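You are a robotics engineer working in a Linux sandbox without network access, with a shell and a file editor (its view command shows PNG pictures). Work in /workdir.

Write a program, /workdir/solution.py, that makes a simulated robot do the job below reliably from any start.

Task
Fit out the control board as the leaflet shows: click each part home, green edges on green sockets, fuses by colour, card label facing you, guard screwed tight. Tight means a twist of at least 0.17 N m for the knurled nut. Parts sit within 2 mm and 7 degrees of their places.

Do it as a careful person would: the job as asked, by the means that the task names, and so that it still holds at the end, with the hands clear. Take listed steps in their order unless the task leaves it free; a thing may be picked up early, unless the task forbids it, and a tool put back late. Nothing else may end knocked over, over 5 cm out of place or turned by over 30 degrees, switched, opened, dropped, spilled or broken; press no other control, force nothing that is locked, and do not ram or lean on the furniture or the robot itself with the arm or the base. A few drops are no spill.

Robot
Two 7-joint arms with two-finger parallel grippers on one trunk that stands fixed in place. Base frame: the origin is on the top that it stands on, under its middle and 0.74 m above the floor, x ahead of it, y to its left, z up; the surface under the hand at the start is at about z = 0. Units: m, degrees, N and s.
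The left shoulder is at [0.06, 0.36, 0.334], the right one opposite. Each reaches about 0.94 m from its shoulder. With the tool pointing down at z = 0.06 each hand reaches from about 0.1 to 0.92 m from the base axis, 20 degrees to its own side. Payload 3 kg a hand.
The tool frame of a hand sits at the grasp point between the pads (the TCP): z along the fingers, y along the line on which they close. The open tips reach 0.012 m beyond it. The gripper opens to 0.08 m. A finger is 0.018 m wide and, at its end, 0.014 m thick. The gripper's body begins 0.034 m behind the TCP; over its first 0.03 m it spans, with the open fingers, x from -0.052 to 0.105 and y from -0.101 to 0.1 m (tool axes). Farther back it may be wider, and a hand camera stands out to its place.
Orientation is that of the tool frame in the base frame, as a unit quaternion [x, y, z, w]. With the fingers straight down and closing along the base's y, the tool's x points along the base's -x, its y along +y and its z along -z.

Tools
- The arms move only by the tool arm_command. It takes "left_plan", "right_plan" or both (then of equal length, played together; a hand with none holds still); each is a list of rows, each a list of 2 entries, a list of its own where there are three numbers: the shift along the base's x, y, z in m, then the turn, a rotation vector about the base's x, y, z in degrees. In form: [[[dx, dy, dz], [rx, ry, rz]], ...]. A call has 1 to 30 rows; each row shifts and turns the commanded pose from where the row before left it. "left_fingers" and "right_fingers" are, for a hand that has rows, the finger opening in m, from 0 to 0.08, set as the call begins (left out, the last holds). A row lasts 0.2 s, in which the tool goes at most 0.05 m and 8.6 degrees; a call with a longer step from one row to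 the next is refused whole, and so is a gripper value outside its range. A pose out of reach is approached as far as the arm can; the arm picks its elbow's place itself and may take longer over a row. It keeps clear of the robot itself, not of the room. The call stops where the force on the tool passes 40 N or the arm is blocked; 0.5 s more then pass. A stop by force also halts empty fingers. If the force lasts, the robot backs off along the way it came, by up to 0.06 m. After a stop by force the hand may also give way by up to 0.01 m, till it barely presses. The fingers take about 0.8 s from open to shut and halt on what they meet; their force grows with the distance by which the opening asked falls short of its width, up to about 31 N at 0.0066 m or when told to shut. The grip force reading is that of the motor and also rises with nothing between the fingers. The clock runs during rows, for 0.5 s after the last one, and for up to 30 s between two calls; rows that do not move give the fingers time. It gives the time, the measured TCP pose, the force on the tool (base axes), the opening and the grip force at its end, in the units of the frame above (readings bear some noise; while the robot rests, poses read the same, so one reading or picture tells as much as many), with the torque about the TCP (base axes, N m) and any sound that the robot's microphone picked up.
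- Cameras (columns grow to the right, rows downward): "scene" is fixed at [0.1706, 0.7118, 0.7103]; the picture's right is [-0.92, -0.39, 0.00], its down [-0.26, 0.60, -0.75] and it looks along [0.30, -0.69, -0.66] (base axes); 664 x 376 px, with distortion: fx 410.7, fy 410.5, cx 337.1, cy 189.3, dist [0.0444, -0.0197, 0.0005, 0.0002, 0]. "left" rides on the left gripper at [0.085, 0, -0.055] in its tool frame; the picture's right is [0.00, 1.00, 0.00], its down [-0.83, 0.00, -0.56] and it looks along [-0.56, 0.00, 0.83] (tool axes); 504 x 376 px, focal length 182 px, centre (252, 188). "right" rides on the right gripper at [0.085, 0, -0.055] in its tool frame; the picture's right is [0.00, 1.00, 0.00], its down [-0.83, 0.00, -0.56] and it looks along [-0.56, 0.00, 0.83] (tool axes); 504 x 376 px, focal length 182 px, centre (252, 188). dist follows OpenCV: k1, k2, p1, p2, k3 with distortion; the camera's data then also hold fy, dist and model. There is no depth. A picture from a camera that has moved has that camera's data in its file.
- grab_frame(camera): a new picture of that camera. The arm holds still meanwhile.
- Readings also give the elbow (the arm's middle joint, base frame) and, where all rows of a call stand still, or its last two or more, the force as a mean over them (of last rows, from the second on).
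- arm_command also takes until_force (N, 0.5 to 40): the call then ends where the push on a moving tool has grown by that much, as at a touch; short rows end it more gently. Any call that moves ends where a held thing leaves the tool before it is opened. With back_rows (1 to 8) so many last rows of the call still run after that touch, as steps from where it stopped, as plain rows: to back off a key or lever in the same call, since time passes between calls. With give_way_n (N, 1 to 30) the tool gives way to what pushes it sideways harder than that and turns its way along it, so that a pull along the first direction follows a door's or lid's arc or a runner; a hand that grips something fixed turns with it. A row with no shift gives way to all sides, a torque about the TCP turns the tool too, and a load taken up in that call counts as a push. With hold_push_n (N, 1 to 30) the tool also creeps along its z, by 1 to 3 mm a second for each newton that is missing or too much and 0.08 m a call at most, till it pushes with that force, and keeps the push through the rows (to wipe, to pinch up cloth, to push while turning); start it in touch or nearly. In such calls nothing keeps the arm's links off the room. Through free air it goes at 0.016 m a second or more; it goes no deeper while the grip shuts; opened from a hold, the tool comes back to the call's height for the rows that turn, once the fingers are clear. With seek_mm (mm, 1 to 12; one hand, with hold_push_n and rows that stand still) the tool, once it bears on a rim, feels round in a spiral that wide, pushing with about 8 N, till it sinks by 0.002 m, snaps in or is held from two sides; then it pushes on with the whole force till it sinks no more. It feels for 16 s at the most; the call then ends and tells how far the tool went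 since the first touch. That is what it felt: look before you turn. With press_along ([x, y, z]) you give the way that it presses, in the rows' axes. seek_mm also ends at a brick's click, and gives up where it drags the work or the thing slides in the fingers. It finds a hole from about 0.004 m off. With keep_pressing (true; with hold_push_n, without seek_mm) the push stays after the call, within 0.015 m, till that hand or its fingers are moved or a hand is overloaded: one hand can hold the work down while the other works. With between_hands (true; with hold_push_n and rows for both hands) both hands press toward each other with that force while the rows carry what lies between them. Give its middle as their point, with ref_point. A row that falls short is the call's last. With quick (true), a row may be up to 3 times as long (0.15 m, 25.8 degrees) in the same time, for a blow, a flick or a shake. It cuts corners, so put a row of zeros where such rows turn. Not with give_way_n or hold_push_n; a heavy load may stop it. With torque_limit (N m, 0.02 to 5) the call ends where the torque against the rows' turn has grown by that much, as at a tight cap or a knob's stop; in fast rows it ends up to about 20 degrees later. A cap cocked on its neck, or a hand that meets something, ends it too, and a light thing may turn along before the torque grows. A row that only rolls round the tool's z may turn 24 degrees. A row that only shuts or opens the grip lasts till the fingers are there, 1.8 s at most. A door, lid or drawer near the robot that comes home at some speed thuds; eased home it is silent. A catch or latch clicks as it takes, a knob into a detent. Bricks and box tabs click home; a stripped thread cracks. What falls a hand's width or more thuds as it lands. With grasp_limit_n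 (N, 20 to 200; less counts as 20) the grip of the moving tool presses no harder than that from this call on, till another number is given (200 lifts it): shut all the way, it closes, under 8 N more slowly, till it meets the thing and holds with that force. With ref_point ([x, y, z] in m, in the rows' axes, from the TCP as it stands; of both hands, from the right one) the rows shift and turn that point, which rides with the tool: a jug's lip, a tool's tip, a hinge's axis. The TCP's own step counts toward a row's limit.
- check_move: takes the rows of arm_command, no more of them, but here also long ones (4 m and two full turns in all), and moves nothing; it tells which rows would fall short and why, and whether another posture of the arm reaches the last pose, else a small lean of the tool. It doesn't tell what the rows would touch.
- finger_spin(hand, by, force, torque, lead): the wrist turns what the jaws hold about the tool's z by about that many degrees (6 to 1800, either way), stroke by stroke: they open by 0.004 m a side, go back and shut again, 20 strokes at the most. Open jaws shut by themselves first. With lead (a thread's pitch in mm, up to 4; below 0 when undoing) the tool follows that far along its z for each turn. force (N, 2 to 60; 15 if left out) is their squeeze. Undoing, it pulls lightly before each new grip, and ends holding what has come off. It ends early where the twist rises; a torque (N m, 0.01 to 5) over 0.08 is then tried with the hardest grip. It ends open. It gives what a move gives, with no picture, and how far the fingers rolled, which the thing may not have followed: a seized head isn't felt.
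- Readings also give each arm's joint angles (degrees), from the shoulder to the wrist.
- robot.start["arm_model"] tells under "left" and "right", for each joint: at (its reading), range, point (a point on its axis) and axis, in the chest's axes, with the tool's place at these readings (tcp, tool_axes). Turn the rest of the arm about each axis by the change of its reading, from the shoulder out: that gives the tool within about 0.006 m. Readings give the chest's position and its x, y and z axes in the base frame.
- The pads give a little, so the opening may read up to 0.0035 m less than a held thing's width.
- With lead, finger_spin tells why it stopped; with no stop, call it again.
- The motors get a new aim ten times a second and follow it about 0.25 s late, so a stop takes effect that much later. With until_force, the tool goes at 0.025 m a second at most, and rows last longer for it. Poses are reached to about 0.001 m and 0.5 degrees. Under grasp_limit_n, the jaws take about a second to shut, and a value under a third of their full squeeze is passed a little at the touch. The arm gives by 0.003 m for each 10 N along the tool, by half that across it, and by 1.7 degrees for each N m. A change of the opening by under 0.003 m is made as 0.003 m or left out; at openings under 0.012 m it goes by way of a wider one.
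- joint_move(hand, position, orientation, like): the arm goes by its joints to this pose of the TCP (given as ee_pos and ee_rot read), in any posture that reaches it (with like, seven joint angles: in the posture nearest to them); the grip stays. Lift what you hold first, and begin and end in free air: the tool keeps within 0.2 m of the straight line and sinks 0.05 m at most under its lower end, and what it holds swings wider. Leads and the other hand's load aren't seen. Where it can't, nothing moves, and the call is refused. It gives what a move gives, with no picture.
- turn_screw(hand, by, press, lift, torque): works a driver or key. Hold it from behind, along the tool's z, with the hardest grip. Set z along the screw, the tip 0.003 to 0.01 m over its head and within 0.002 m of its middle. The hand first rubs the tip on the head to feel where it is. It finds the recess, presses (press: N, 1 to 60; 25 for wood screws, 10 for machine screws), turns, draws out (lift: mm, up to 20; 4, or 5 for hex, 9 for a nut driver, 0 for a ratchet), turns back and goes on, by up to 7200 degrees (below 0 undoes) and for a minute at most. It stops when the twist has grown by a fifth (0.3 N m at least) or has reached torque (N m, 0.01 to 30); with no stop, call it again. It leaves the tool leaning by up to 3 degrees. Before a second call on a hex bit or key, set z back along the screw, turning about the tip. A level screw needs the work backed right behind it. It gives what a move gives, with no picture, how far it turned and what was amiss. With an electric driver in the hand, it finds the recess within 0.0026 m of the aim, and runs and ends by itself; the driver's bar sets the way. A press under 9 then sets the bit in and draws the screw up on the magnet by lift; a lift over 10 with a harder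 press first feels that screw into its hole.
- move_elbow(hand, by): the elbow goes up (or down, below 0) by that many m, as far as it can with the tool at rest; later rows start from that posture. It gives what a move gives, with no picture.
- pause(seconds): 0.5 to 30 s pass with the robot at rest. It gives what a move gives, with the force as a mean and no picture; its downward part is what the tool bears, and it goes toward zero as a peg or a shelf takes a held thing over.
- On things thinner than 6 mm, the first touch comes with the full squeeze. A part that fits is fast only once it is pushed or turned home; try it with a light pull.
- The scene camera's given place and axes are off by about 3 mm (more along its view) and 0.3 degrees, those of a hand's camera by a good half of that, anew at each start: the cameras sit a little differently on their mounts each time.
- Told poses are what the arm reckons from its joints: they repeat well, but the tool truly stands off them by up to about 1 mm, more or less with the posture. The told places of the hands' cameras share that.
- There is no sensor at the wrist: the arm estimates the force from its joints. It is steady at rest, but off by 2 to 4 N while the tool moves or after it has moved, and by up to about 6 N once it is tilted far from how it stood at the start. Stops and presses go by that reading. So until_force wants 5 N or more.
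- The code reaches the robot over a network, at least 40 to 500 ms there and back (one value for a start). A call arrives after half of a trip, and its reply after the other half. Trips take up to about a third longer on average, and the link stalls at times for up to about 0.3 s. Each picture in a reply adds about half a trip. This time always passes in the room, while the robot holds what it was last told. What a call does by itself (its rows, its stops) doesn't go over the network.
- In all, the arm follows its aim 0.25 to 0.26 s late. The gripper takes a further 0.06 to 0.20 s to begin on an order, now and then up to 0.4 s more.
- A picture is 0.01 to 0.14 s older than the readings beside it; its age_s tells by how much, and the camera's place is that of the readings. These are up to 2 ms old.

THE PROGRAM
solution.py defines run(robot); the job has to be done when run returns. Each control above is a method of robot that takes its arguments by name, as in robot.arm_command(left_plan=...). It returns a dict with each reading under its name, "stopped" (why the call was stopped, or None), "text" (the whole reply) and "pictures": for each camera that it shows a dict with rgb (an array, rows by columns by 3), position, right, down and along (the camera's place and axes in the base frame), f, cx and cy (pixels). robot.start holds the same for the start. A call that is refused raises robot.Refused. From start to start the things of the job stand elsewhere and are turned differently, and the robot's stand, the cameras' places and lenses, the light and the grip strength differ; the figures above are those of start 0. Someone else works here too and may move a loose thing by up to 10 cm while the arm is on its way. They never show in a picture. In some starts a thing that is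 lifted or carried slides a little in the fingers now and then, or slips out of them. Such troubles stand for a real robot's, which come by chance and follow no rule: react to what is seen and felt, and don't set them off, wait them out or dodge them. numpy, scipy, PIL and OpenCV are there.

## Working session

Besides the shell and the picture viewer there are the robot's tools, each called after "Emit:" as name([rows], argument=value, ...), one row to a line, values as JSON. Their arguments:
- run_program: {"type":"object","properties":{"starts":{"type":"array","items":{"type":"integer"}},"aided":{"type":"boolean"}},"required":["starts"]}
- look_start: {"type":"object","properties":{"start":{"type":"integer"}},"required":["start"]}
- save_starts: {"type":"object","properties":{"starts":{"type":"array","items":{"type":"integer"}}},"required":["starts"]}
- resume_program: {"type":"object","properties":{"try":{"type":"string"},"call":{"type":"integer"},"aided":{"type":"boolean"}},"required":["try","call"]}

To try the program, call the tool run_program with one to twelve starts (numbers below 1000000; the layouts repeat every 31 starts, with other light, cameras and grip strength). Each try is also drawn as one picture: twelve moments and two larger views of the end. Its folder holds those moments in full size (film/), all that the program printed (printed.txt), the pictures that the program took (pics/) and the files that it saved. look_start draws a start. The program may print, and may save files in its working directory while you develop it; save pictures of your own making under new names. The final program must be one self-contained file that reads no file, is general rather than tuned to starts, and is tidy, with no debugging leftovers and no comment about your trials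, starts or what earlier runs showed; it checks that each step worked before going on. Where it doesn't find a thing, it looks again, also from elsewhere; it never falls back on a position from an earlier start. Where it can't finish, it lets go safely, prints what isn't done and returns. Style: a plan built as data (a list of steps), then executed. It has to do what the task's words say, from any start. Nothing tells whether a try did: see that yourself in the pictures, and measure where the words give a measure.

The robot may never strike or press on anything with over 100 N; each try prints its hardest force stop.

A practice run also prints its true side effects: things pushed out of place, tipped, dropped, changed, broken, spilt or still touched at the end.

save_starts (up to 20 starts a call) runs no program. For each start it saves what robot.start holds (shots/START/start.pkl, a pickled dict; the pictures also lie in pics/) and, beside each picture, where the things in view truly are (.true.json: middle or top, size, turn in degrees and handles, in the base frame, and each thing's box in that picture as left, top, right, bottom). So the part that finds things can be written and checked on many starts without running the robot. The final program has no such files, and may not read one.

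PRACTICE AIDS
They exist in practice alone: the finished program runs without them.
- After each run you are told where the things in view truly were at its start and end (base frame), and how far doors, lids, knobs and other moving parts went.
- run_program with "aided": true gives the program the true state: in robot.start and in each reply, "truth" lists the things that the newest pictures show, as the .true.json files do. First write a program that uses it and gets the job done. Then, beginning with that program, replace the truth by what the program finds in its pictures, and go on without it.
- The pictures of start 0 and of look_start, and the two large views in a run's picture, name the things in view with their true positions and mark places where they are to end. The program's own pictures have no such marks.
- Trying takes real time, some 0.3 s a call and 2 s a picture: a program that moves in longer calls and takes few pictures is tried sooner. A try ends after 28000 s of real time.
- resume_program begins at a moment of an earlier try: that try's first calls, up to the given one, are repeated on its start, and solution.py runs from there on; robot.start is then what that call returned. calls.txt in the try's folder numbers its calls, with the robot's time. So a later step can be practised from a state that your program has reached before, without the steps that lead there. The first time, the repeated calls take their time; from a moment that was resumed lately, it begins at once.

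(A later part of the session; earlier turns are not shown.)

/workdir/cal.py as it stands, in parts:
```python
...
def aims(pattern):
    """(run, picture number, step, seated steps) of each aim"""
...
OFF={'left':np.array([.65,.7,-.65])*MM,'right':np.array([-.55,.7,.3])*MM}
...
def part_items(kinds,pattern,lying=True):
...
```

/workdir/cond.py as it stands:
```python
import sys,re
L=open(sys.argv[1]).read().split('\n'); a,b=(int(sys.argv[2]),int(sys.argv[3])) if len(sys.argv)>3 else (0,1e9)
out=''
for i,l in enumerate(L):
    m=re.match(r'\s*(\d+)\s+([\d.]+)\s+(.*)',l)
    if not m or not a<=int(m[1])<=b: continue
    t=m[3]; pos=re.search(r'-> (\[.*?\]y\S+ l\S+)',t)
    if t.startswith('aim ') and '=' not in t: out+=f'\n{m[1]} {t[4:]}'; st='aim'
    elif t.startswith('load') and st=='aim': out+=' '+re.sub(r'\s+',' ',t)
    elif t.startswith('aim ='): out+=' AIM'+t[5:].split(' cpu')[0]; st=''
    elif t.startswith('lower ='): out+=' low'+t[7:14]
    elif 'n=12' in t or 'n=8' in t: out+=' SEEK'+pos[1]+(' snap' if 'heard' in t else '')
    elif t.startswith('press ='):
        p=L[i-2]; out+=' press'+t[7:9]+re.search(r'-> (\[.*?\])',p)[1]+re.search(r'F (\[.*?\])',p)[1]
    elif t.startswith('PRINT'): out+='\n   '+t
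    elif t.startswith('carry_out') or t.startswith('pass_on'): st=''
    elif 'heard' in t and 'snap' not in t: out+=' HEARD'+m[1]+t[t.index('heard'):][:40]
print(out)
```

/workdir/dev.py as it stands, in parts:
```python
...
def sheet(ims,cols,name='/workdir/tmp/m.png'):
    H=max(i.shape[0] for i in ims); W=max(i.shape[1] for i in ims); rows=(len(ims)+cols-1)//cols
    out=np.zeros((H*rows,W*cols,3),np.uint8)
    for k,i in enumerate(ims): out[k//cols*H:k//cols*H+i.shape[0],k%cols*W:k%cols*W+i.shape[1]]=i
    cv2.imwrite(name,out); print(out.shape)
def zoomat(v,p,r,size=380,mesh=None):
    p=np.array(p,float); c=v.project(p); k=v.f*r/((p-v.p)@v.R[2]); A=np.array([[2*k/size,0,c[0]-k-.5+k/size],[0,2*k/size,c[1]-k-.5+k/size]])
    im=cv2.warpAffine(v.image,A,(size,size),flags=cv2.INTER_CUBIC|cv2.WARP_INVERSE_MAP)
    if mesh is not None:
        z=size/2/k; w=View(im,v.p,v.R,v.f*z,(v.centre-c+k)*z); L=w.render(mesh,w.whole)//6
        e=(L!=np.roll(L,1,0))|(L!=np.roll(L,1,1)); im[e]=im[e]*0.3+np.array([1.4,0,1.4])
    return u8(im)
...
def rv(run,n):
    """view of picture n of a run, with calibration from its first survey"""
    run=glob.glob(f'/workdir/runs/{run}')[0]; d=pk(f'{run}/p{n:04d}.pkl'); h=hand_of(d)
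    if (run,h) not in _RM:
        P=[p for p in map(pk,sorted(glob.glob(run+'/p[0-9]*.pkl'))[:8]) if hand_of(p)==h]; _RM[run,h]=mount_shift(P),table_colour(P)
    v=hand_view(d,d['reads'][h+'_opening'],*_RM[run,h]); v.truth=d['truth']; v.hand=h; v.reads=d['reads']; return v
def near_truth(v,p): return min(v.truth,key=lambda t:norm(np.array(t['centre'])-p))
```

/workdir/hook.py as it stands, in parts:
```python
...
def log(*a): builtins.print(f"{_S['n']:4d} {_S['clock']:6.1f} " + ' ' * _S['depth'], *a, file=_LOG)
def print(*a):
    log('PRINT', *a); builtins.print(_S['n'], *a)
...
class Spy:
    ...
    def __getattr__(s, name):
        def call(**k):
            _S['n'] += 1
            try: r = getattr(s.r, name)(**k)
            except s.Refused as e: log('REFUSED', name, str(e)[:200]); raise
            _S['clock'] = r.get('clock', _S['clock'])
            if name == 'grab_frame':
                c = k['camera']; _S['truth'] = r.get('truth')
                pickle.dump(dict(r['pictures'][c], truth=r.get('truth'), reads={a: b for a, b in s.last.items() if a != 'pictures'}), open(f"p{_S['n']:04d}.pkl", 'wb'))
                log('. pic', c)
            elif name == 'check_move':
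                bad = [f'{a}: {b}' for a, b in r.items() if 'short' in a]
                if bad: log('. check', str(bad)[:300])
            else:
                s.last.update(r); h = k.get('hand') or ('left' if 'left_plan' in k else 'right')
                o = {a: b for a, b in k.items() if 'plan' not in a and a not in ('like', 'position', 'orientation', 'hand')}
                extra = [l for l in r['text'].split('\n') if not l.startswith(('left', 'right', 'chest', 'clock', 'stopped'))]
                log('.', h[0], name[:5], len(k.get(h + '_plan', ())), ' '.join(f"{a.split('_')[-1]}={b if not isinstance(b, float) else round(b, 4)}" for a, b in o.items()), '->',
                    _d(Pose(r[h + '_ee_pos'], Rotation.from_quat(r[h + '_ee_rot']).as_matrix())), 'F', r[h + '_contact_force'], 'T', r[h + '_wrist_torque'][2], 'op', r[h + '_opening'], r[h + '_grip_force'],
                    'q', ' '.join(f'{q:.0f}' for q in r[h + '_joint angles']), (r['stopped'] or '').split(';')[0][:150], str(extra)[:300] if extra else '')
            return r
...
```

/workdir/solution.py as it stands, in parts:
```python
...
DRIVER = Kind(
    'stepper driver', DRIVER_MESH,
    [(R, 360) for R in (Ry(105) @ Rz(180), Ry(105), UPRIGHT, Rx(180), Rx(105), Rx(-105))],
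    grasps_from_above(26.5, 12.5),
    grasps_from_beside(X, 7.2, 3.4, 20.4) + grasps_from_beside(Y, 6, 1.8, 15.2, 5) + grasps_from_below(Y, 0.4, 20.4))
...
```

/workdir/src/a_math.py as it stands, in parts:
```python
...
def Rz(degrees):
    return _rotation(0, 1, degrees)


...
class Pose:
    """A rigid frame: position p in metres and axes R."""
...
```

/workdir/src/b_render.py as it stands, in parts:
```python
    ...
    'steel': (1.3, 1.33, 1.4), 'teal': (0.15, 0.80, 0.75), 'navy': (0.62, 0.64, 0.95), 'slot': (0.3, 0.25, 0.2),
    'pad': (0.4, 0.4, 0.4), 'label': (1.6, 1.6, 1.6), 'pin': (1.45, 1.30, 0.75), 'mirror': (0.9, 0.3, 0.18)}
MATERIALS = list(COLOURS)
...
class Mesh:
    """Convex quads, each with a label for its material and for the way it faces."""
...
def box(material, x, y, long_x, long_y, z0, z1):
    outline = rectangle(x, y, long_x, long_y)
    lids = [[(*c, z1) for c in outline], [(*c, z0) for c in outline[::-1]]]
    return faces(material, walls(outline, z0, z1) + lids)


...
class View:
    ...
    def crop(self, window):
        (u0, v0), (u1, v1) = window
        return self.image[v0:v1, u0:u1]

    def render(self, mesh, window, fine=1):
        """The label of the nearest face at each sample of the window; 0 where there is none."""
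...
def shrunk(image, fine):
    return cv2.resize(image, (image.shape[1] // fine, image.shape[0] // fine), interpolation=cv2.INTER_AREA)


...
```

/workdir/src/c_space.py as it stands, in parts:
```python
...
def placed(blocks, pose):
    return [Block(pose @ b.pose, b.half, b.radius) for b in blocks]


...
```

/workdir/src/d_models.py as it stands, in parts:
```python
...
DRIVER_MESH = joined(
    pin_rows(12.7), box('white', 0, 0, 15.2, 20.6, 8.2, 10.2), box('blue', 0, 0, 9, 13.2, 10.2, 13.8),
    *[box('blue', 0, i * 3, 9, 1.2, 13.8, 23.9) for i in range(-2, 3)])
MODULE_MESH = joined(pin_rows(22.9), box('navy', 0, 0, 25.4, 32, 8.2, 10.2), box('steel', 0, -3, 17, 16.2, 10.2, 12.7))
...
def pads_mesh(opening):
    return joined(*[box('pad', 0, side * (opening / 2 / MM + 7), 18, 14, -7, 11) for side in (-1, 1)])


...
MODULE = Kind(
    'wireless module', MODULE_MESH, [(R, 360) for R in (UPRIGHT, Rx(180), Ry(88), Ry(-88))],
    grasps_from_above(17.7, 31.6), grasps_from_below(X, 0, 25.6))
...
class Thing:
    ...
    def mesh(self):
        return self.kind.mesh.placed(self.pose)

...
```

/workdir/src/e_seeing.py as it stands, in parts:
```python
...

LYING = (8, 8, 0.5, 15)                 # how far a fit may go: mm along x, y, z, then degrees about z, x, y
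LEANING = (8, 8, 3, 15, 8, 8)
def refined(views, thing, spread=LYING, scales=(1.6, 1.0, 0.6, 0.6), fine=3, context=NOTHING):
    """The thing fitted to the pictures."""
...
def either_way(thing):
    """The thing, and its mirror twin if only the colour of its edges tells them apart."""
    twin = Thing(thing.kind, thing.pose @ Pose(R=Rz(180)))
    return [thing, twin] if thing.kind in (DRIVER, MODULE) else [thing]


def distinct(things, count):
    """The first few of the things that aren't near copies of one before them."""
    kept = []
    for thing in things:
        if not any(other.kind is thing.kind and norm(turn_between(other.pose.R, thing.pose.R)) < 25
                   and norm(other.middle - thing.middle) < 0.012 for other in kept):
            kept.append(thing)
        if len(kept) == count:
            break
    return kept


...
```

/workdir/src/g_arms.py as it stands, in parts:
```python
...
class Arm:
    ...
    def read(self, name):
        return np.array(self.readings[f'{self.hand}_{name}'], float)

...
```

```bash
cd /workdir; python cond.py runs/021_start2/log.txt 0 750| cut -c1-190; cat > tmp/a.py <<'E'
exec(open('/workdir/cal.py').read())
ims=[]
for run,n in (('021_start2',57),('021_start2',77),('021_start29',226),('021_start26',358)):
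    try: v=rv(run,n)
    except Exception as e: print(e); continue
    k=DRIVER; r=.022; t=near_truth(v,v.tool@np.array([0,0,.012]))
    R=Rz(t['yaw']); m=k.mesh.placed(Pose(np.array(t['centre'])-R@k.middle+v.tool.R@OFF[v.hand],R))
    ims+=[zoomat(v,t['centre'],r,380),zoomat(v,t['centre'],r,380,m)]; print(t)
sheet(ims,4)
E
python -c "
exec(open('/workdir/cal.py').read()); print([n for r,n,s in aims('021_start2')][:8])"
```

```text
53 left driver E1 load [1.7 -0.1 -1.0] [ 6.2 0. 179.9] s0.64 AIM [342.8 -66.3 43.1]y90 l4,0 low 0.0018 press F[343.0 -67.2 41.2][-0.4, 0.1, 5.3]
74 left driver E1 load [1.5 -0.1 -2.8] [ 7.5 0. 179.8] s0.59 AIM [342.5 -66.7 41.2]y90 l5,0 low 0.0017 press F[343.2 -67.5 41.0][-4.1, 10.1, 35.1]
92 left driver E1 load [2.4 -0.1 -4.0] [ 6. 0. 179.9] s0.54 AIM [342.7 -65.2 40.2]y90 l4,0 low 0.0073 SEEK[342.6 -66.9 42.9]y91 l3,-1 press F[343.0 -67.3 41.1][-3.5, 9.4, 33.5]
   PRINT driver E1: the stepper driver does not click home
132 left driver E1 load [1.1 -0.1 -1.8] [-0. 0.1 0. ] s0.56 AIM [344.2 -67.5 41.8]y-90 l-0,0 low 0.0052 SEEK[342.6 -66.8 44.0]y-89 l0,-1 press T[342.6 -66.6 42.6][-0.3, 4.6, 17.2]
   PRINT driver E0: the left hand does not get to [ 0.13 -0.13  0.07]
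   PRINT driver E0: the stepper driver is no longer where it was
242 left driver E0 load [1.9 -0.1 -1.5] [ 2.3 0. 180. ] s0.69 AIM [342.5 -37.1 42.4]y90 l1,0 low 0.0069 SEEK[343.1 -38.4 44.4]y90 l1,-0 press F[343.2 -38.7 41.4][-7.6, 8.8, 35.2]
259 left driver E0 load [1.9 -0.1 -1.5] [ 2.3 0. 180. ] s0.69 AIM [342.6 -37.0 42.4]y90 l1,0 low 0.0050 SEEK[342.9 -38.5 40.8]y90 l2,0 press F[342.9 -38.5 40.7][-5.6, 9.1, 32.1]
274 left driver E0 load [1.9 -0.1 -1.5] [ 2.3 0. 180. ] s0.69 AIM [342.5 -37.0 42.4]y90 l1,0 low 0.0048 SEEK[342.9 -38.4 40.9]y90 l1,0 press F[342.9 -38.4 40.8][-6.7, 10.5, 33.7]
   PRINT driver E0: the stepper driver does not click home
308 left driver E0 load [1.0 -0.0 -0.7] [-0. 0.4 0. ] s0.48 AIM [344.0 -39.3 42.6]y-90 l-0,0 low 0.0061 SEEK[343.0 -37.9 43.8]y-90 l-0,0 snap
   PRINT driver Z: the right hand does not get to [0.3  0.3  0.08]
365 right driver Z load [1.5 0.1 1.0] [0. 1.7 0. ] s0.75 AIM [343.0 -8.0 43.8]y90 l2,0 low 0.0076 SEEK[343.6 -6.8 45.0]y90 l2,0 press F[344.5 -5.1 38.4][-0.5, -3.8, 3.4]
383 right driver Z load [1.7 0.1 1.2] [-0. 0.9 0. ] s0.60 AIM [343.0 -7.5 44.3]y90 l1,0 low -0.001 press T[343.0 -8.6 41.3][-2.3, -9.6, 17.6]
418 left driver Y load [1.8 -0.0 -1.1] [ 2.5 0. 180. ] s0.67 AIM [342.6 19.4 42.6]y90 l2,0 low 0.0067 SEEK[343.5 17.6 44.6]y90 l2,0 press F[343.4 17.1 41.5][-5.0, 7.4, 34.8]
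434 left driver Y load [3.8 -0.0 -1.5] [ 4. 0. 180.] s0.39 AIM [342.6 21.0 42.6]y90 l3,0 low -0.002 press F[342.1 21.2 39.0][-0.3, -2.2, 0.0]
443 left driver Y load [3.9 -0.0 -2.1] [ 1.8 0. 180. ] s0.34 AIM [342.9 21.6 41.8]y90 l1,0 low -0.002 press F[342.7 21.6 38.8][3.3, -2.9, 3.7]
   PRINT driver Y: the stepper driver does not click home
472 right driver Y load [1.8 0.1 -1.0] [ 0. 2.1 -0. ] s0.77 AIM [342.8 20.4 41.8]y90 l2,-0 low 0.0075 SEEK[342.3 21.7 42.9]y90 l2,-0 press F[343.7 23.2 38.6][-1.5, -2.5, 10.7]
491 right driver Y load [3.2 0.1 -3.3] [ 0. 3.9 -0. ] s0.73 AIM [342.9 21.2 39.7]y90 l4,-0 low -0.000 press F[342.9 22.8 38.8][-5.1, -7.7, 35.5]
506 right driver Y load [4.5 0.1 -4.3] [ 0. 5.2 -0. ] s0.75 AIM [342.8 22.0 38.8]y90 l5,-0 low 0.0002 press F[343.2 22.9 38.9][-4.6, -7.5, 35.9]
   PRINT driver Y: the stepper driver does not click home
545 left driver Y load [1.1 -0.1 -1.6] [-0. 1.5 0. ] s0.31 AIM [344.1 17.7 41.9]y-90 l-1,0 low 0.0010 press F[344.7 16.2 38.6][-4.4, 4.1, 28.7]
561 left driver Y load [2.3 -0.1 -1.7] [-0. 3.4 0. ] s0.31 AIM [344.3 17.4 41.8]y-90 l-3,0 low -0.000 press F[344.6 17.1 41.4][-3.4, 7.5, 34.7]
575 left driver Y load [2.7 -0.2 -2.3] [-0. 2.3 0. ] s0.31 AIM [344.2 16.5 41.0]y-90 l-2,0 low -0.001 press F[344.3 15.9 38.7][-4.6, 5.3, 35.5]
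   PRINT driver Y: the stepper driver does not click home
611 right driver Y load [2.0 0.1 -1.1] [-0. 3.3 0. ] s0.73 AIM [343.0 19.8 41.8]y90 l3,-0 low 0.0072 SEEK[342.3 21.6 42.4]y90 l3,-0 press F[342.8 22.5 41.3][-4.3, -6.1, 33.8]
627 right driver Y load [1.4 0.1 -1.7] [-0. 3.4 0. ] s0.74 AIM [343.0 19.4 41.3]y90 l3,-0 low 0.0014 press T[343.2 18.7 41.5][-5.5, -11.9, 25.1]
   PRINT driver X: the right hand does not get to [0.15 0.21 0.08]
   PRINT driver X: the right hand does not get to [0.15 0.21 0.08]
   PRINT driver X: the right hand does not get to [0.15 0.21 0.08]
712 right driver X load [0.4 0.1 0.1] [ 0. -0.6 0. ] s0.75 AIM [342.9 48.3 42.4]y90 l-1,-0 low 0.0067 SEEK[343.1 44.8 45.3]y90 l0,-0 press T[343.2 45.2 43.7][-4.5, -3.0, 19.2]
[57, 77, 95, 135, 245, 262, 277, 311]
```

```bash
cd /workdir; grep -h "look_at_offer =" runs/021_start2/log.txt | cut -c1-110 | head -5;  cat > tmp/a.py <<'E'
exec(open('/workdir/cal.py').read())
ims=[]
for run,n in (('021_start2',45),('021_start26',151),('021_start26',95),('021_start26',44),('021_start2',548),('021_start29',226),('021_start26',358),('021_start2',885)):
    try: v=rv(run,n)
    except Exception as e: print(e); continue
    k=DRIVER; r=.022; t=near_truth(v,v.tool@np.array([0,0,.03]))
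    ims+=[zoomat(v,t['centre'],r,380)]; print(t)
sheet(ims,4)
E
python tmp/a.py
```

```text
  46  106.7     look_at_offer = stepper driver[440.4 -249.4 120.7]h90 up[-0.73  0.    0.69] s0.40 cpu 0.2
 235  458.8     look_at_offer = stepper driver[440.9 -249.6 119.0]h90 up[-0.72 -0.    0.7 ] s0.36 cpu 0.2
 356  664.5     look_at_offer = stepper driver[440.7 249.1 120.6]h89 up[ 0.71 -0.    0.7 ] s0.61 cpu 0.2
 411  759.4     look_at_offer = stepper driver[441.1 -250.1 120.0]h90 up[-0.72 -0.    0.7 ] s0.43 cpu 0.2
 703 1253.4     look_at_offer = stepper driver[439.9 250.1 119.7]h90 up[ 0.71 -0.    0.7 ] s0.68 cpu 0.2
[Errno 2] No such file or directory: '/workdir/runs/021_start2/p0045.pkl'
{'name': 'stepper driver', 'centre': [0.44, -0.249, 0.119], 'size': [0.015, 0.02, 0.024], 'yaw': -90.0, 'tilt': 45, 'foot_top_z': [0.105, 0.133]}
{'name': 'stepper driver', 'centre': [0.44, -0.249, 0.118], 'size': [0.015, 0.02, 0.024], 'yaw': -89.0, 'tilt': 46, 'foot_top_z': [0.105, 0.132]}
{'name': 'stepper driver', 'centre': [0.441, 0.25, 0.12], 'size': [0.015, 0.02, 0.024], 'yaw': 90.0, 'tilt': 45, 'foot_top_z': [0.106, 0.134]}
{'name': 'stepper driver', 'centre': [0.344, 0.017, 0.054], 'size': [0.015, 0.02, 0.024], 'yaw': 90.0, 'tilt': 0, 'foot_top_z': [0.042, 0.066]}
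{'name': 'stepper driver', 'centre': [0.344, 0.017, 0.053], 'size': [0.015, 0.02, 0.024], 'yaw': -90.0, 'tilt': 1, 'foot_top_z': [0.041, 0.065]}
{'name': 'stepper driver', 'centre': [0.345, 0.096, 0.053], 'size': [0.015, 0.02, 0.024], 'yaw': -90.0, 'tilt': 1, 'foot_top_z': [0.041, 0.065]}
{'name': 'knurled nut', 'centre': [0.344, -0.095, 0.089], 'size': [0.025, 0.025, 0.014], 'yaw': 177.0, 'tilt': 1, 'foot_top_z': [0.082, 0.097]}
(760, 1520, 3)
```

View /workdir/tmp/m.png

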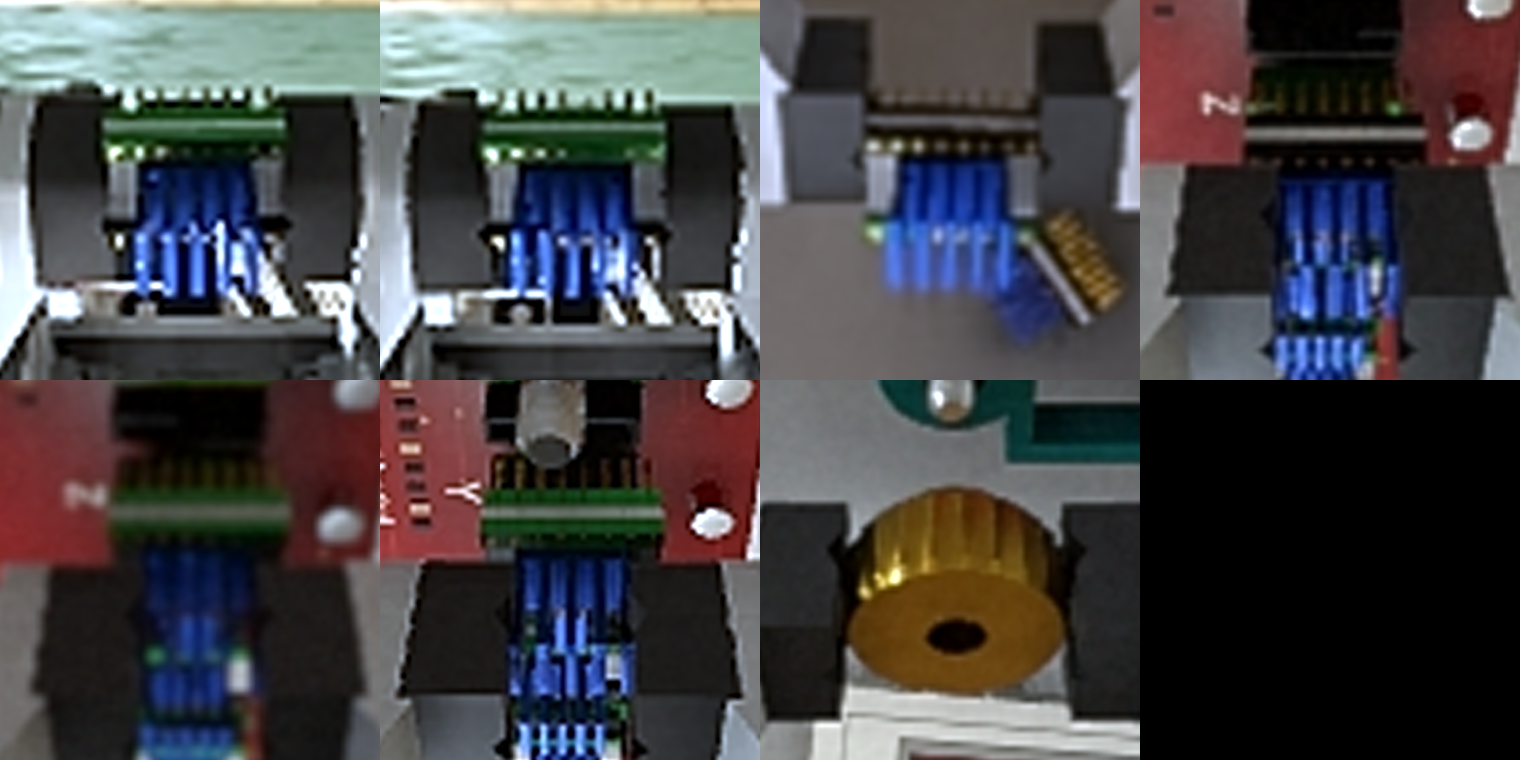

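```bash
cd /workdir; python - <<'E'
p='src/d_models.py'; s=open(p).read()
s=s.replace("box('white', 0, 0, 15.2, 20.6, 8.2, 10.2), box('blue', 0, 0, 9, 13.2, 10.2, 13.8),","box('white', 0, 0, 15.2, 20.6, 8.2, 10.2), box('mint', -7.65, 0, 0.1, 20.4, 8.2, 10.2),\n    box('blue', 0, 0, 9, 13.2, 10.2, 13.8),")
s=s.replace("10.2, 13.8),\n    *[box('blue'","10.2, 13.8), *[box('blue'")
open(p,'w').write(s)
p='src/b_render.py'; s=open(p).read()
s=s.replace("'mirror': (0.9, 0.3, 0.18)}","'mirror': (0.9, 0.3, 0.18),\n    'mint': (0.75, 1.25, 0.75)}")
open(p,'w').write(s)
p='src/e_seeing.py'; s=open(p).read()
s=s.replace('''def distinct(things''','''def green_fit(view, thing):
    """How much greener the picture is at the thing's green edge, and less green at its black one, than half way."""
    mesh = thing.mesh
    window = view.window(mesh, 1)
    if (window[1] - window[0]).min() < 3:
        return 0.0
    materials = view.render(mesh + Mesh(view.blocker.quads, 0 * view.blocker.labels), window, 2) // 6
    sides = shrunk(np.isin(materials, GREENS) - np.float32(materials == MATERIALS.index('black')), 2)
    red, green, blue = view.crop(window).transpose(2, 0, 1)
    return float((sides * np.clip((green - np.maximum(red, blue)) / (green + 0.1) - 0.15, -0.15, 0.15)).sum())


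def distinct(things''')
s=s.replace("LYING = (8","GREENS = [MATERIALS.index('green'), MATERIALS.index('mint')]\nLYING = (8")
open(p,'w').write(s)
E
cat > tmp/f.py <<'E'
exec(open('/workdir/cal.py').read())
it=part_items([DRIVER,MODULE],'021*'); o=[]
for v,p,ctx in it[int(sys.argv[1])::2]:
    th=Thing(v.kind,p); held=len(ctx.quads)>0
    f=[refined([v],g,(2,2,2,1),(1.,.6,.6),context=ctx) for g in either_way(th)]
    if held: v.blocker=v.blocker+pads_mesh(v.opening).placed(v.tool)
    o.append(f"{v.kind.name[-6]}{'H' if held else 'L' if p.R[2,2]<.9 else 'U'} {f[0].share:.2f}/{f[1].share:.2f} {green_fit(v,f[0]):.0f}/{green_fit(v,f[1]):.0f}")
print(' | '.join(o))
E
(OMP_NUM_THREADS=1 python tmp/f.py 0 & OMP_NUM_THREADS=1 python tmp/f.py 1; wait)
```

```text
dH 0.60/0.63 31/-32 | dH 0.58/0.59 36/-38 | dH 0.68/0.70 29/-32 | dH 0.53/0.55 28/-31 | dH 0.81/0.78 40/-54 | dH 0.71/0.72 27/-34 | dH 0.79/0.75 43/-55 | dH 0.80/0.76 39/-55 | dH 0.67/0.56 34/-47 | dH 0.79/0.75 41/-54 | dH 0.80/0.78 42/-55 | dH 0.75/0.34 45/-60 | dH 0.59/0.63 34/-35 | dH 0.64/0.65 41/-45 | dH 0.67/0.68 32/-37 | dH 0.80/0.75 48/-60 | dH 0.81/0.77 47/-61 | dH 0.52/0.56 35/-38 | dH 0.57/0.60 8/-15 | dH 0.64/0.52 40/-52 | dL 0.92/0.86 29/-35 | dU 0.73/0.72 20/-20 | dL 0.89/0.84 27/-34 | dU 0.62/0.59 12/-11 | dL 0.83/0.79 19/-26 | dU 0.76/0.71 15/-20 | dU 0.71/0.72 -20/16 | dU 0.60/0.58 15/-19 | dL 0.92/0.86 29/-35 | dL 0.84/0.77 29/-36 | dL 0.87/0.83 26/-34 | dU 0.78/0.75 17/-21 | dL 0.84/0.79 32/-40 | mU 0.62/0.24 33/-32 | dL 0.90/0.86 25/-32 | dL 0.87/0.83 27/-35
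dH 0.56/0.66 36/-41 | dH 0.52/0.56 30/-33 | dH 0.67/0.69 35/-40 | dH 0.67/0.70 29/-32 | dH 0.77/0.72 39/-52 | dH 0.69/0.70 35/-42 | dH 0.60/0.62 30/-36 | dH 0.80/0.78 39/-53 | dH 0.67/0.58 33/-49 | dH 0.63/0.57 34/-47 | dH 0.79/0.75 40/-56 | mH 0.67/0.39 47/-42 | dH 0.77/0.51 40/-57 | dH 0.57/0.62 34/-37 | dH 0.68/0.69 33/-38 | dH 0.83/0.79 46/-62 | dH 0.82/0.78 47/-62 | dH 0.77/0.74 48/-62 | mH 0.68/0.36 56/-50 | dH 0.42/0.45 23/-29 | dH 0.40/0.49 12/-17 | dU 0.66/0.63 16/-21 | dL -0.04/0.00 7/-13 | dU 0.78/0.74 18/-22 | dL 0.87/0.83 29/-36 | dU 0.54/0.51 3/-2 | dU 0.72/0.75 -18/15 | dU 0.71/0.68 21/-19 | dL 0.82/0.78 18/-24 | mU 0.78/0.17 20/-20 | dL 0.87/0.83 28/-36 | dU 0.60/0.58 14/-14 | dU 0.69/0.65 16/-21 | dL 0.89/0.86 29/-37 | dL 0.86/0.80 26/-33 | dL 0.87/0.83 25/-33
```

```bash
cd /workdir; sed -i "s/('left', 'right', 'chest', 'clock', 'stopped'))/('left', 'right', 'chest', 'clock', 'stopped', 'stops so'))/" hook.py; cat > sh.sh <<'E'
#!/bin/sh
# sh.sh run from to [width]
awk -v a=$2 -v b=$3 '$1>=a && $1<=b' runs/$1/log.txt | grep -v "  found " | sed -E "s/\['stops so far[^]]*\]//; s/ +/ /g; s/arm_c //; s/stopped in //; s/\((left|right) hand\)//; s/the force on the tool changed by as much.*/TOUCH/; s/ cpu [0-9.]+//; s/stepper //g" | cut -d' ' -f2,4- | cut -c1-${4:-190}
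E
chmod +x sh.sh; grep -h "stopped" runs/021_start2/log.txt runs/021_start26/log.txt | grep -v "changed by as much\|sank and\|torque grew" | sed -E 's/ +/ /g' | cut -c1-260 | head; ./sh.sh 021_start2 143 166
```

```text
 68 144.8 . l arm_c 2 -> [343.3 -67.1 43.1]y90 l4,-0 F [0.6, -4.1, 0.2] T -0.16 op 0.0124 23.9 q -1 47 55 126 -62 46 -172 stopped in row 2 (left hand): the force on the tool passed its limit at 41 N (the readings are from after the stop) ['stops so far: 1, the
 71 147.9 . l arm_c 2 -> [343.0 -67.2 41.2]y90 l4,-0 F [0.6, -2.1, -0.8] T -0.17 op 0.0124 24.5 q -1 47 54 126 -63 46 -171 stopped in row 2 (left hand): the force on the tool passed its limit at 71 N (the readings are from after the stop) ['stops so far: 2, th
 84 162.7 . l arm_c 2 -> [343.2 -67.4 41.0]y90 l5,-0 F [0.3, -1.1, 2.6] T -0.2 op 0.0124 24.1 q -0 47 54 126 -62 47 -172 stopped in row 2 (left hand): the force on the tool passed its limit at 44 N (the readings are from after the stop) ['stops so far: 3, the 
 103 189.7 . l arm_c 2 -> [343.1 -67.2 41.2]y91 l3,-1 F [1.2, -2.6, -0.8] T 0.03 op 0.0124 23.6 q -0 46 54 126 -62 44 -170 stopped in row 2 (left hand): the force on the tool passed its limit at 46 N (the readings are from after the stop) ['stops so far: 4, th
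 266 507.4 . l arm_c 3 n=12 mm=3.5 along=[0, 0, -1] -> [342.9 -38.5 40.8]y90 l2,0 F [2.1, -1.7, 0.0] T -0.03 op 0.0124 24.0 q 31 26 20 136 -26 22 -196 stopped in row 3 (left hand): the force on the tool passed its limit at 54 N (the readings are from after the
 379 706.1 . r arm_c 2 -> [344.4 -5.6 41.1]y90 l2,-0 F [-0.3, -2.6, -0.1] T 0.05 op 0.0124 23.6 q 42 21 7 145 -7 12 -34 stopped in row 2 (right hand): the force on the tool passed its limit at 74 N (the readings are from after the stop) ['stops so far: 6, the 
 485 888.4 . r arm_c 2 -> [343.2 22.8 41.3]y90 l2,-0 F [-0.6, -2.5, 2.3] T 0.01 op 0.0124 24.1 q 65 23 -9 141 18 14 -51 stopped in row 2 (right hand): the force on the tool passed its limit at 45 N (the readings are from after the stop) ['stops so far: 7, the 
 525 935.4 . r arm_c 6 force=6 -> [438.5 2.8 24.8]y120 l5,3 F [-0.8, -2.0, -0.7] T 0.08 op 0.0124 24.0 q 45 30 -1 130 18 19 -92 stopped in row 5 (right hand): the force on the tool passed its limit at 40 N (the readings are from after the stop) ['stops so far:
 582 1030.6 . l arm_c 2 -> [343.8 16.7 38.9]y-90 l-2,-0 F [1.7, -1.8, 0.7] T -0.23 op 0.0124 24.2 q 43 21 6 147 -5 11 -36 stopped in row 2 (left hand): the force on the tool passed its limit at 40 N (the readings are from after the stop) ['stops so far: 9, the
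 400 739.5 . r arm_c 2 -> [285.0 113.1 41.9]y90 l1,-0 F [0.5, 0.3, -0.1] T 0.27 op 0.0041 36.8 q -4 62 66 125 -79 55 22 stopped in row 2 (right hand): the force on the tool passed its limit at 59 N (the readings are from after the stop) ['heard: snap', 'stops 
143 . l 2 -> [342.6 -66.6 42.6]y-89 l-0,-1 F [-0.3, 4.6, 17.2] T -0.22 op 0.0124 24.2 q 36 28 17 133 -24 22 -15 ['heard: snap', 'stops so far: 4, the hardest at 71 N']
144 . l 1 -> [342.6 -66.6 42.6]y-89 l-0,-1 F [0.2, 0.2, 6.5] T -0.22 op 0.0124 24.3 q 36 28 17 133 -24 22 -15 
144 press = True
144 leave left driver E1
145 . l 1 fingers=0.0205 -> [342.6 -66.5 42.6]y-89 l-0,-1 F [1.7, -3.3, -1.7] T -0.19 op 0.0204 0.1 q 36 28 17 133 -24 22 -15 
146 . l 4 -> [342.1 -66.4 89.8]y-89 l-0,-1 F [0.6, -0.8, 1.6] T -0.1 op 0.0204 0.1 q 33 21 22 135 -18 27 -19 
146 carry_out = True
146 carry_out driver E0 .
146 fetch driver E0
146 best_way driver E0
146 best_way = Way(79 left driver[129.6 -121.4 7.8]h-101 up[ 0.97 0. -0.26] s0.74 w20.4 meet [440.0 258.7 111.3]y90 l-135,0 aside None)
146 take left driver[129.6 -121.4 7.8]h-101 up[ 0.97 0. -0.26] s0.74 .
146 travel left [127.8 -130.4 74.9]y-101 l15,-3 0.0324 .
147 . check ['left hand would fall short: row 8, 9, 10, 11, 14 (row 8: the arm would meet the other arm; short by 0.019 m and 2.0 degrees; no clear posture reaches the last pose from here; i
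148 . check ['left hand would fall short: row 10, 11, 12, 16 (row 10: the arm would meet the other arm; short by 0.01 m and 1.0 degrees; no clear posture reaches the last pose from here; it 
149 . check ['left hand would fall short: row 9, 10, 11, 12, 13, 14, 15, 16, 17 (row 9: the arm would meet the other arm; short by 0.036 m and 2.0 degrees; no clear posture reaches the last 
150 . check ['left hand would fall short: row 12, 13, 14, 15, 16, 17, 18, 19 (row 12: the arm would meet the other arm; short by 0.01 m and 0.0 degrees; no clear posture reaches the last pos
150 unwind left [127.8 -130.4 74.9]y-101 l15,-3
151 . l 10 -> [342.3 -67.3 360.7]y-89 l-0,-1 F [0.5, -3.5, 0.7] T -0.12 op 0.0204 0.1 q 27 -9 28 123 4 64 -35 
152 . l joint 0 -> [359.6 299.9 400.4]y-101 l15,-3 F [0.2, -2.6, -0.6] T -0.11 op 0.0204 0.1 q 44 -48 -18 148 -27 85 -65 
152 unwind = True
153 . check ['left hand would fall short: row 17, 18, 22 (row 17: the arm would meet the other arm; short by 0.007 m and 0.0 degrees; no clear posture reaches the last pose from here; it doe
154 . check ['left hand would fall short: row 17, 18, 19, 20, 21, 22, 23 (row 17: the arm would meet the other arm; short by 0.035 m and 0.0 degrees; no clear posture reaches the last pose f
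155 . check ['left hand would fall short: row 17, 18, 19, 20, 21, 23 (row 17: the arm would meet the other arm; short by 0.013 m and 0.0 degrees; no clear posture reaches the last pose from 
156 . check ['left hand would fall short: row 19, 20, 21, 22, 25 (row 19: the arm would meet the other arm; short by 0.01 m and 0.0 degrees; no clear posture reaches the last pose from here;
156 PRINT driver E0: the left hand does not get to [ 0.13 -0.13 0.07]
156 recover
156 travel left [240.0 710.0 330.0]y60 l0,-0
158 . l 24 -> [239.9 709.9 329.5]y60 l-0,-0 F [2.2, 0.2, 0.7] T -0.24 op 0.0204 0.2 q -15 -38 -44 145 -27 67 20 
158 fetch driver E0
158 best_way driver E0
158 best_way = Way(94 right driver[248.1 233.6 8.7]h-112 up[ 0.97 0. -0.26] s0.78 w20.4 meet [440.0 -258.7 111.3]y-90 l135,0 aside None)
158 take right driver[248.1 233.6 8.7]h-112 up[ 0.97 0. -0.26] s0.78 .
158 travel right [244.6 225.2 75.8]y-112 l14,-6 0.0324 .
160 . r 30 fingers=0.0324 -> [466.7 -95.5 322.2]y158 l10,-4 F [-0.9, -3.7, 0.6] T -0.02 op 0.032 0.0 q 30 -14 1 138 9 48 -132 
161 . r 21 fingers=0.0324 -> [243.4 225.2 74.7]y-113 l14,-6 F [-0.6, -0.6, 1.3] T 0.1 op 0.032 0.1 q 59 32 11 122 -27 13 -154 
161 look_again right driver[248.1 233.6 8.7]h-112 up[ 0.97 0. -0.26] s0.78
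162 . pic right
162 look_again = driver[253.0 238.5 7.7]h-111 up[ 0.97 0. -0.26] s0.84
162 TRUTH driver [0.261, 0.25, 0.008] -108.0 105 err [-8.0 -11.5 -0.3]
162 take = False
162 best_way driver E0
162 best_way = Way(102 right driver[253.0 238.5 7.7]h-111 up[ 0.97 0. -0.26] s0.84 w20.4 meet [440.0 -258.7 111.3]y-90 l135,0 aside None)
162 take right driver[253.0 238.5 7.7]h-111 up[ 0.97 0. -0.26] s0.84 .
162 travel right [249.7 229.9 74.8]y-111 l14,-5 0.0324 .
164 . r 3 fingers=0.0324 -> [251.1 229.9 74.7]y-111 l14,-5 F [0.8, -1.5, 0.1] T 0.15 op 0.032 0.0 q 58 33 11 121 -25 13 -158 
164 look_again right driver[253.0 238.5 7.7]h-111 up[ 0.97 0. -0.26] s0.84
165 . pic right
165 PRINT driver E0: the driver is no longer where it was
165 recover
165 travel right [240.0 -710.0 330.0]y-60 l0,-0
```

```bash
cd /workdir; ./sh.sh 021_start26 403 412 170; ./sh.sh 021_start29 104 111 170;  ./sh.sh 021_start29 289 291
```

```text
403 . r 4 -> [284.9 112.6 92.0]y90 l1,-0 F [0.1, 1.8, -1.0] T 0.11 op 0.0141 0.1 q -8 59 72 127 -73 58 20 
403 carry_out = True
403 carry_out yellow fuse .
403 fetch yellow fuse
403 best_way yellow fuse
403 best_way = Way(497 right yellow fuse[284.0 -88.6 2.2]h61 up[0. 1. 0.05] s0.82 w19.6 meet None aside [359.9 -190.3 1.7]y-179 l-93,-1)
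403 take right yellow fuse[284.0 -88.6 2.2]h61 up[0. 1. 0.05] s0.82 .
403 travel right [292.6 -73.5 74.7]y61 l-13,7 0.0316 .
405 . r 8 fingers=0.0316 -> [292.5 -72.2 74.4]y61 l-13,7 F [0.0, 0.3, 0.2] T 0.21 op 0.0318 0.1 q -33 50 76 146 -64 63 36 
405 look_again right yellow fuse[284.0 -88.6 2.2]h61 up[0. 1. 0.05] s0.82
406 . pic right
406 look_again = yellow fuse[283.4 -88.1 2.2]h60 up[0. 1. 0.05] s0.83
406 TRUTH fuse [0.283, -0.089, 0.002] 60.0 87 err [0.4 0.9 0.2]
407 . r 3 -> [287.4 -82.0 40.3]y60 l-13,8 F [-0.4, 0.5, -1.6] T 0.29 op 0.0318 0.0 q -30 52 69 146 -69 59 38 
407 reach_in right [284.3 -86.6 16.6]y60 l-13,7 yellow fuse[283.4 -88.1 2.2]h60 up[0. 1. 0.05] s0.83
408 . r 11 force=6 -> [284.2 -86.1 14.5]y60 l-13,7 F [0.9, -0.6, 0.0] T 0.2 op 0.0318 0.0 q -27 54 64 146 -73 57 40 row 11 : TOUCH
409 . r 1 -> [284.4 -86.1 15.5]y60 l-13,7 F [0.8, -0.2, -0.9] T 0.2 op 0.0318 0.1 q -27 54 64 146 -73 57 40 
410 . r 1 fingers=0.0 -> [284.7 -86.0 16.0]y60 l-13,7 F [0.2, -1.4, 3.1] T 0.02 op 0.0118 36.9 q -27 54 64 146 -73 57 40 
411 . r 1 fingers=0.0316 -> [284.5 -85.9 15.1]y60 l-13,7 F [-0.1, -0.8, -0.3] T 0.2 op 0.0318 0.1 q -27 54 64 146 -73 57 40 
412 . r 4 -> [292.3 -74.1 74.9]y60 l-13,7 F [0.2, 0.1, -0.6] T 0.11 op 0.0318 0.0 q -33 50 76 146 -63 62 36 
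412 PRINT yellow fuse: the right hand did not get hold of the yellow fuse
412 recover
412 travel right [240.0 -710.0 330.0]y-60 l0,-0
104 . l 2 -> [342.9 -37.4 45.1]y-90 l-1,-0 F [0.0, 2.3, 11.2] T 0.0 op 0.0121 42.2 q 83 26 -24 137 32 20 -58 
105 . l 2 -> [342.9 -37.2 44.2]y-90 l-1,-0 F [-2.4, 4.8, 15.4] T 0.06 op 0.0121 41.6 q 83 26 -24 137 32 20 -58 ['heard: snap']
106 . l 1 -> [343.0 -37.2 44.2]y-90 l-1,-0 F [-0.7, 2.3, 7.7] T 0.07 op 0.0121 42.2 q 83 26 -24 137 32 20 -58 
106 press = True
106 leave left driver E0
107 . l 1 fingers=0.0205 -> [342.9 -37.2 44.1]y-90 l-1,-0 F [0.2, 0.9, 1.0] T 0.07 op 0.02 0.0 q 83 26 -24 137 32 20 -58 
108 . l 4 -> [342.4 -36.7 92.6]y-90 l-1,-0 F [-0.5, 0.5, 0.0] T -0.02 op 0.02 0.2 q 88 19 -31 140 23 25 -52 
108 carry_out = True
108 carry_out driver Z .
108 fetch driver Z
108 best_way driver Z
108 best_way = Way(80 left driver[199.8 -125.2 8.1]h-48 up[ 0.97 0. -0.26] s0.77 w20.4 meet [440.0 258.7 111.3]y90 l-135,0 aside None)
108 take left driver[199.8 -125.2 8.1]h-48 up[ 0.97 0. -0.26] s0.77 .
108 travel left [205.9 -132.0 75.2]y-48 l11,10 0.0324 .
110 . l 10 fingers=0.0324 -> [206.2 -133.0 75.2]y-48 l11,10 F [0.1, -0.3, 0.3] T 0.08 op 0.032 0.0 q 102 29 -30 123 27 49 4 
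110 look_again left driver[199.8 -125.2 8.1]h-48 up[ 0.97 0. -0.26] s0.77
111 . pic left
111 PRINT driver Z: the driver is no longer where it was
111 recover
111 travel left [240.0 710.0 330.0]y60 l0,-0
289 . r 22 -> [239.9 -710.0 330.0]y-60 l0,-0 F [1.5, 0.9, 0.1] T 0.04 op 0.0799 0.1 q -50 -27 -12 146 -6 61 2 
289 fetch driver X
289 best_way driver X
289 PRINT driver X: no driver is found within reach
289 recover
289 survey .
289 travel left [439.4 420.0 286.7]y0 l0,34 0.0800
289 unwind left [439.4 420.0 286.7]y0 l0,34
290 . l 1 -> [240.2 709.3 360.8]y60 l0,-0 F [-0.7, 0.6, -0.7] T -0.02 op 0.0799 0.0 q -31 -33 -28 142 -16 68 11 
291 . l joint 0 -> [360.4 300.0 399.5]y0 l-0,34 F [0.2, 0.8, -0.9] T 0.06 op 0.0799 0.1 q -4 -23 10 130 7 107 4 
291 unwind = True
291 PRINT driver X: the left hand does not get to [0.44 0.42 0.29]
291 recover
291 travel left [240.0 710.0 330.0]y60 l0,-0
```

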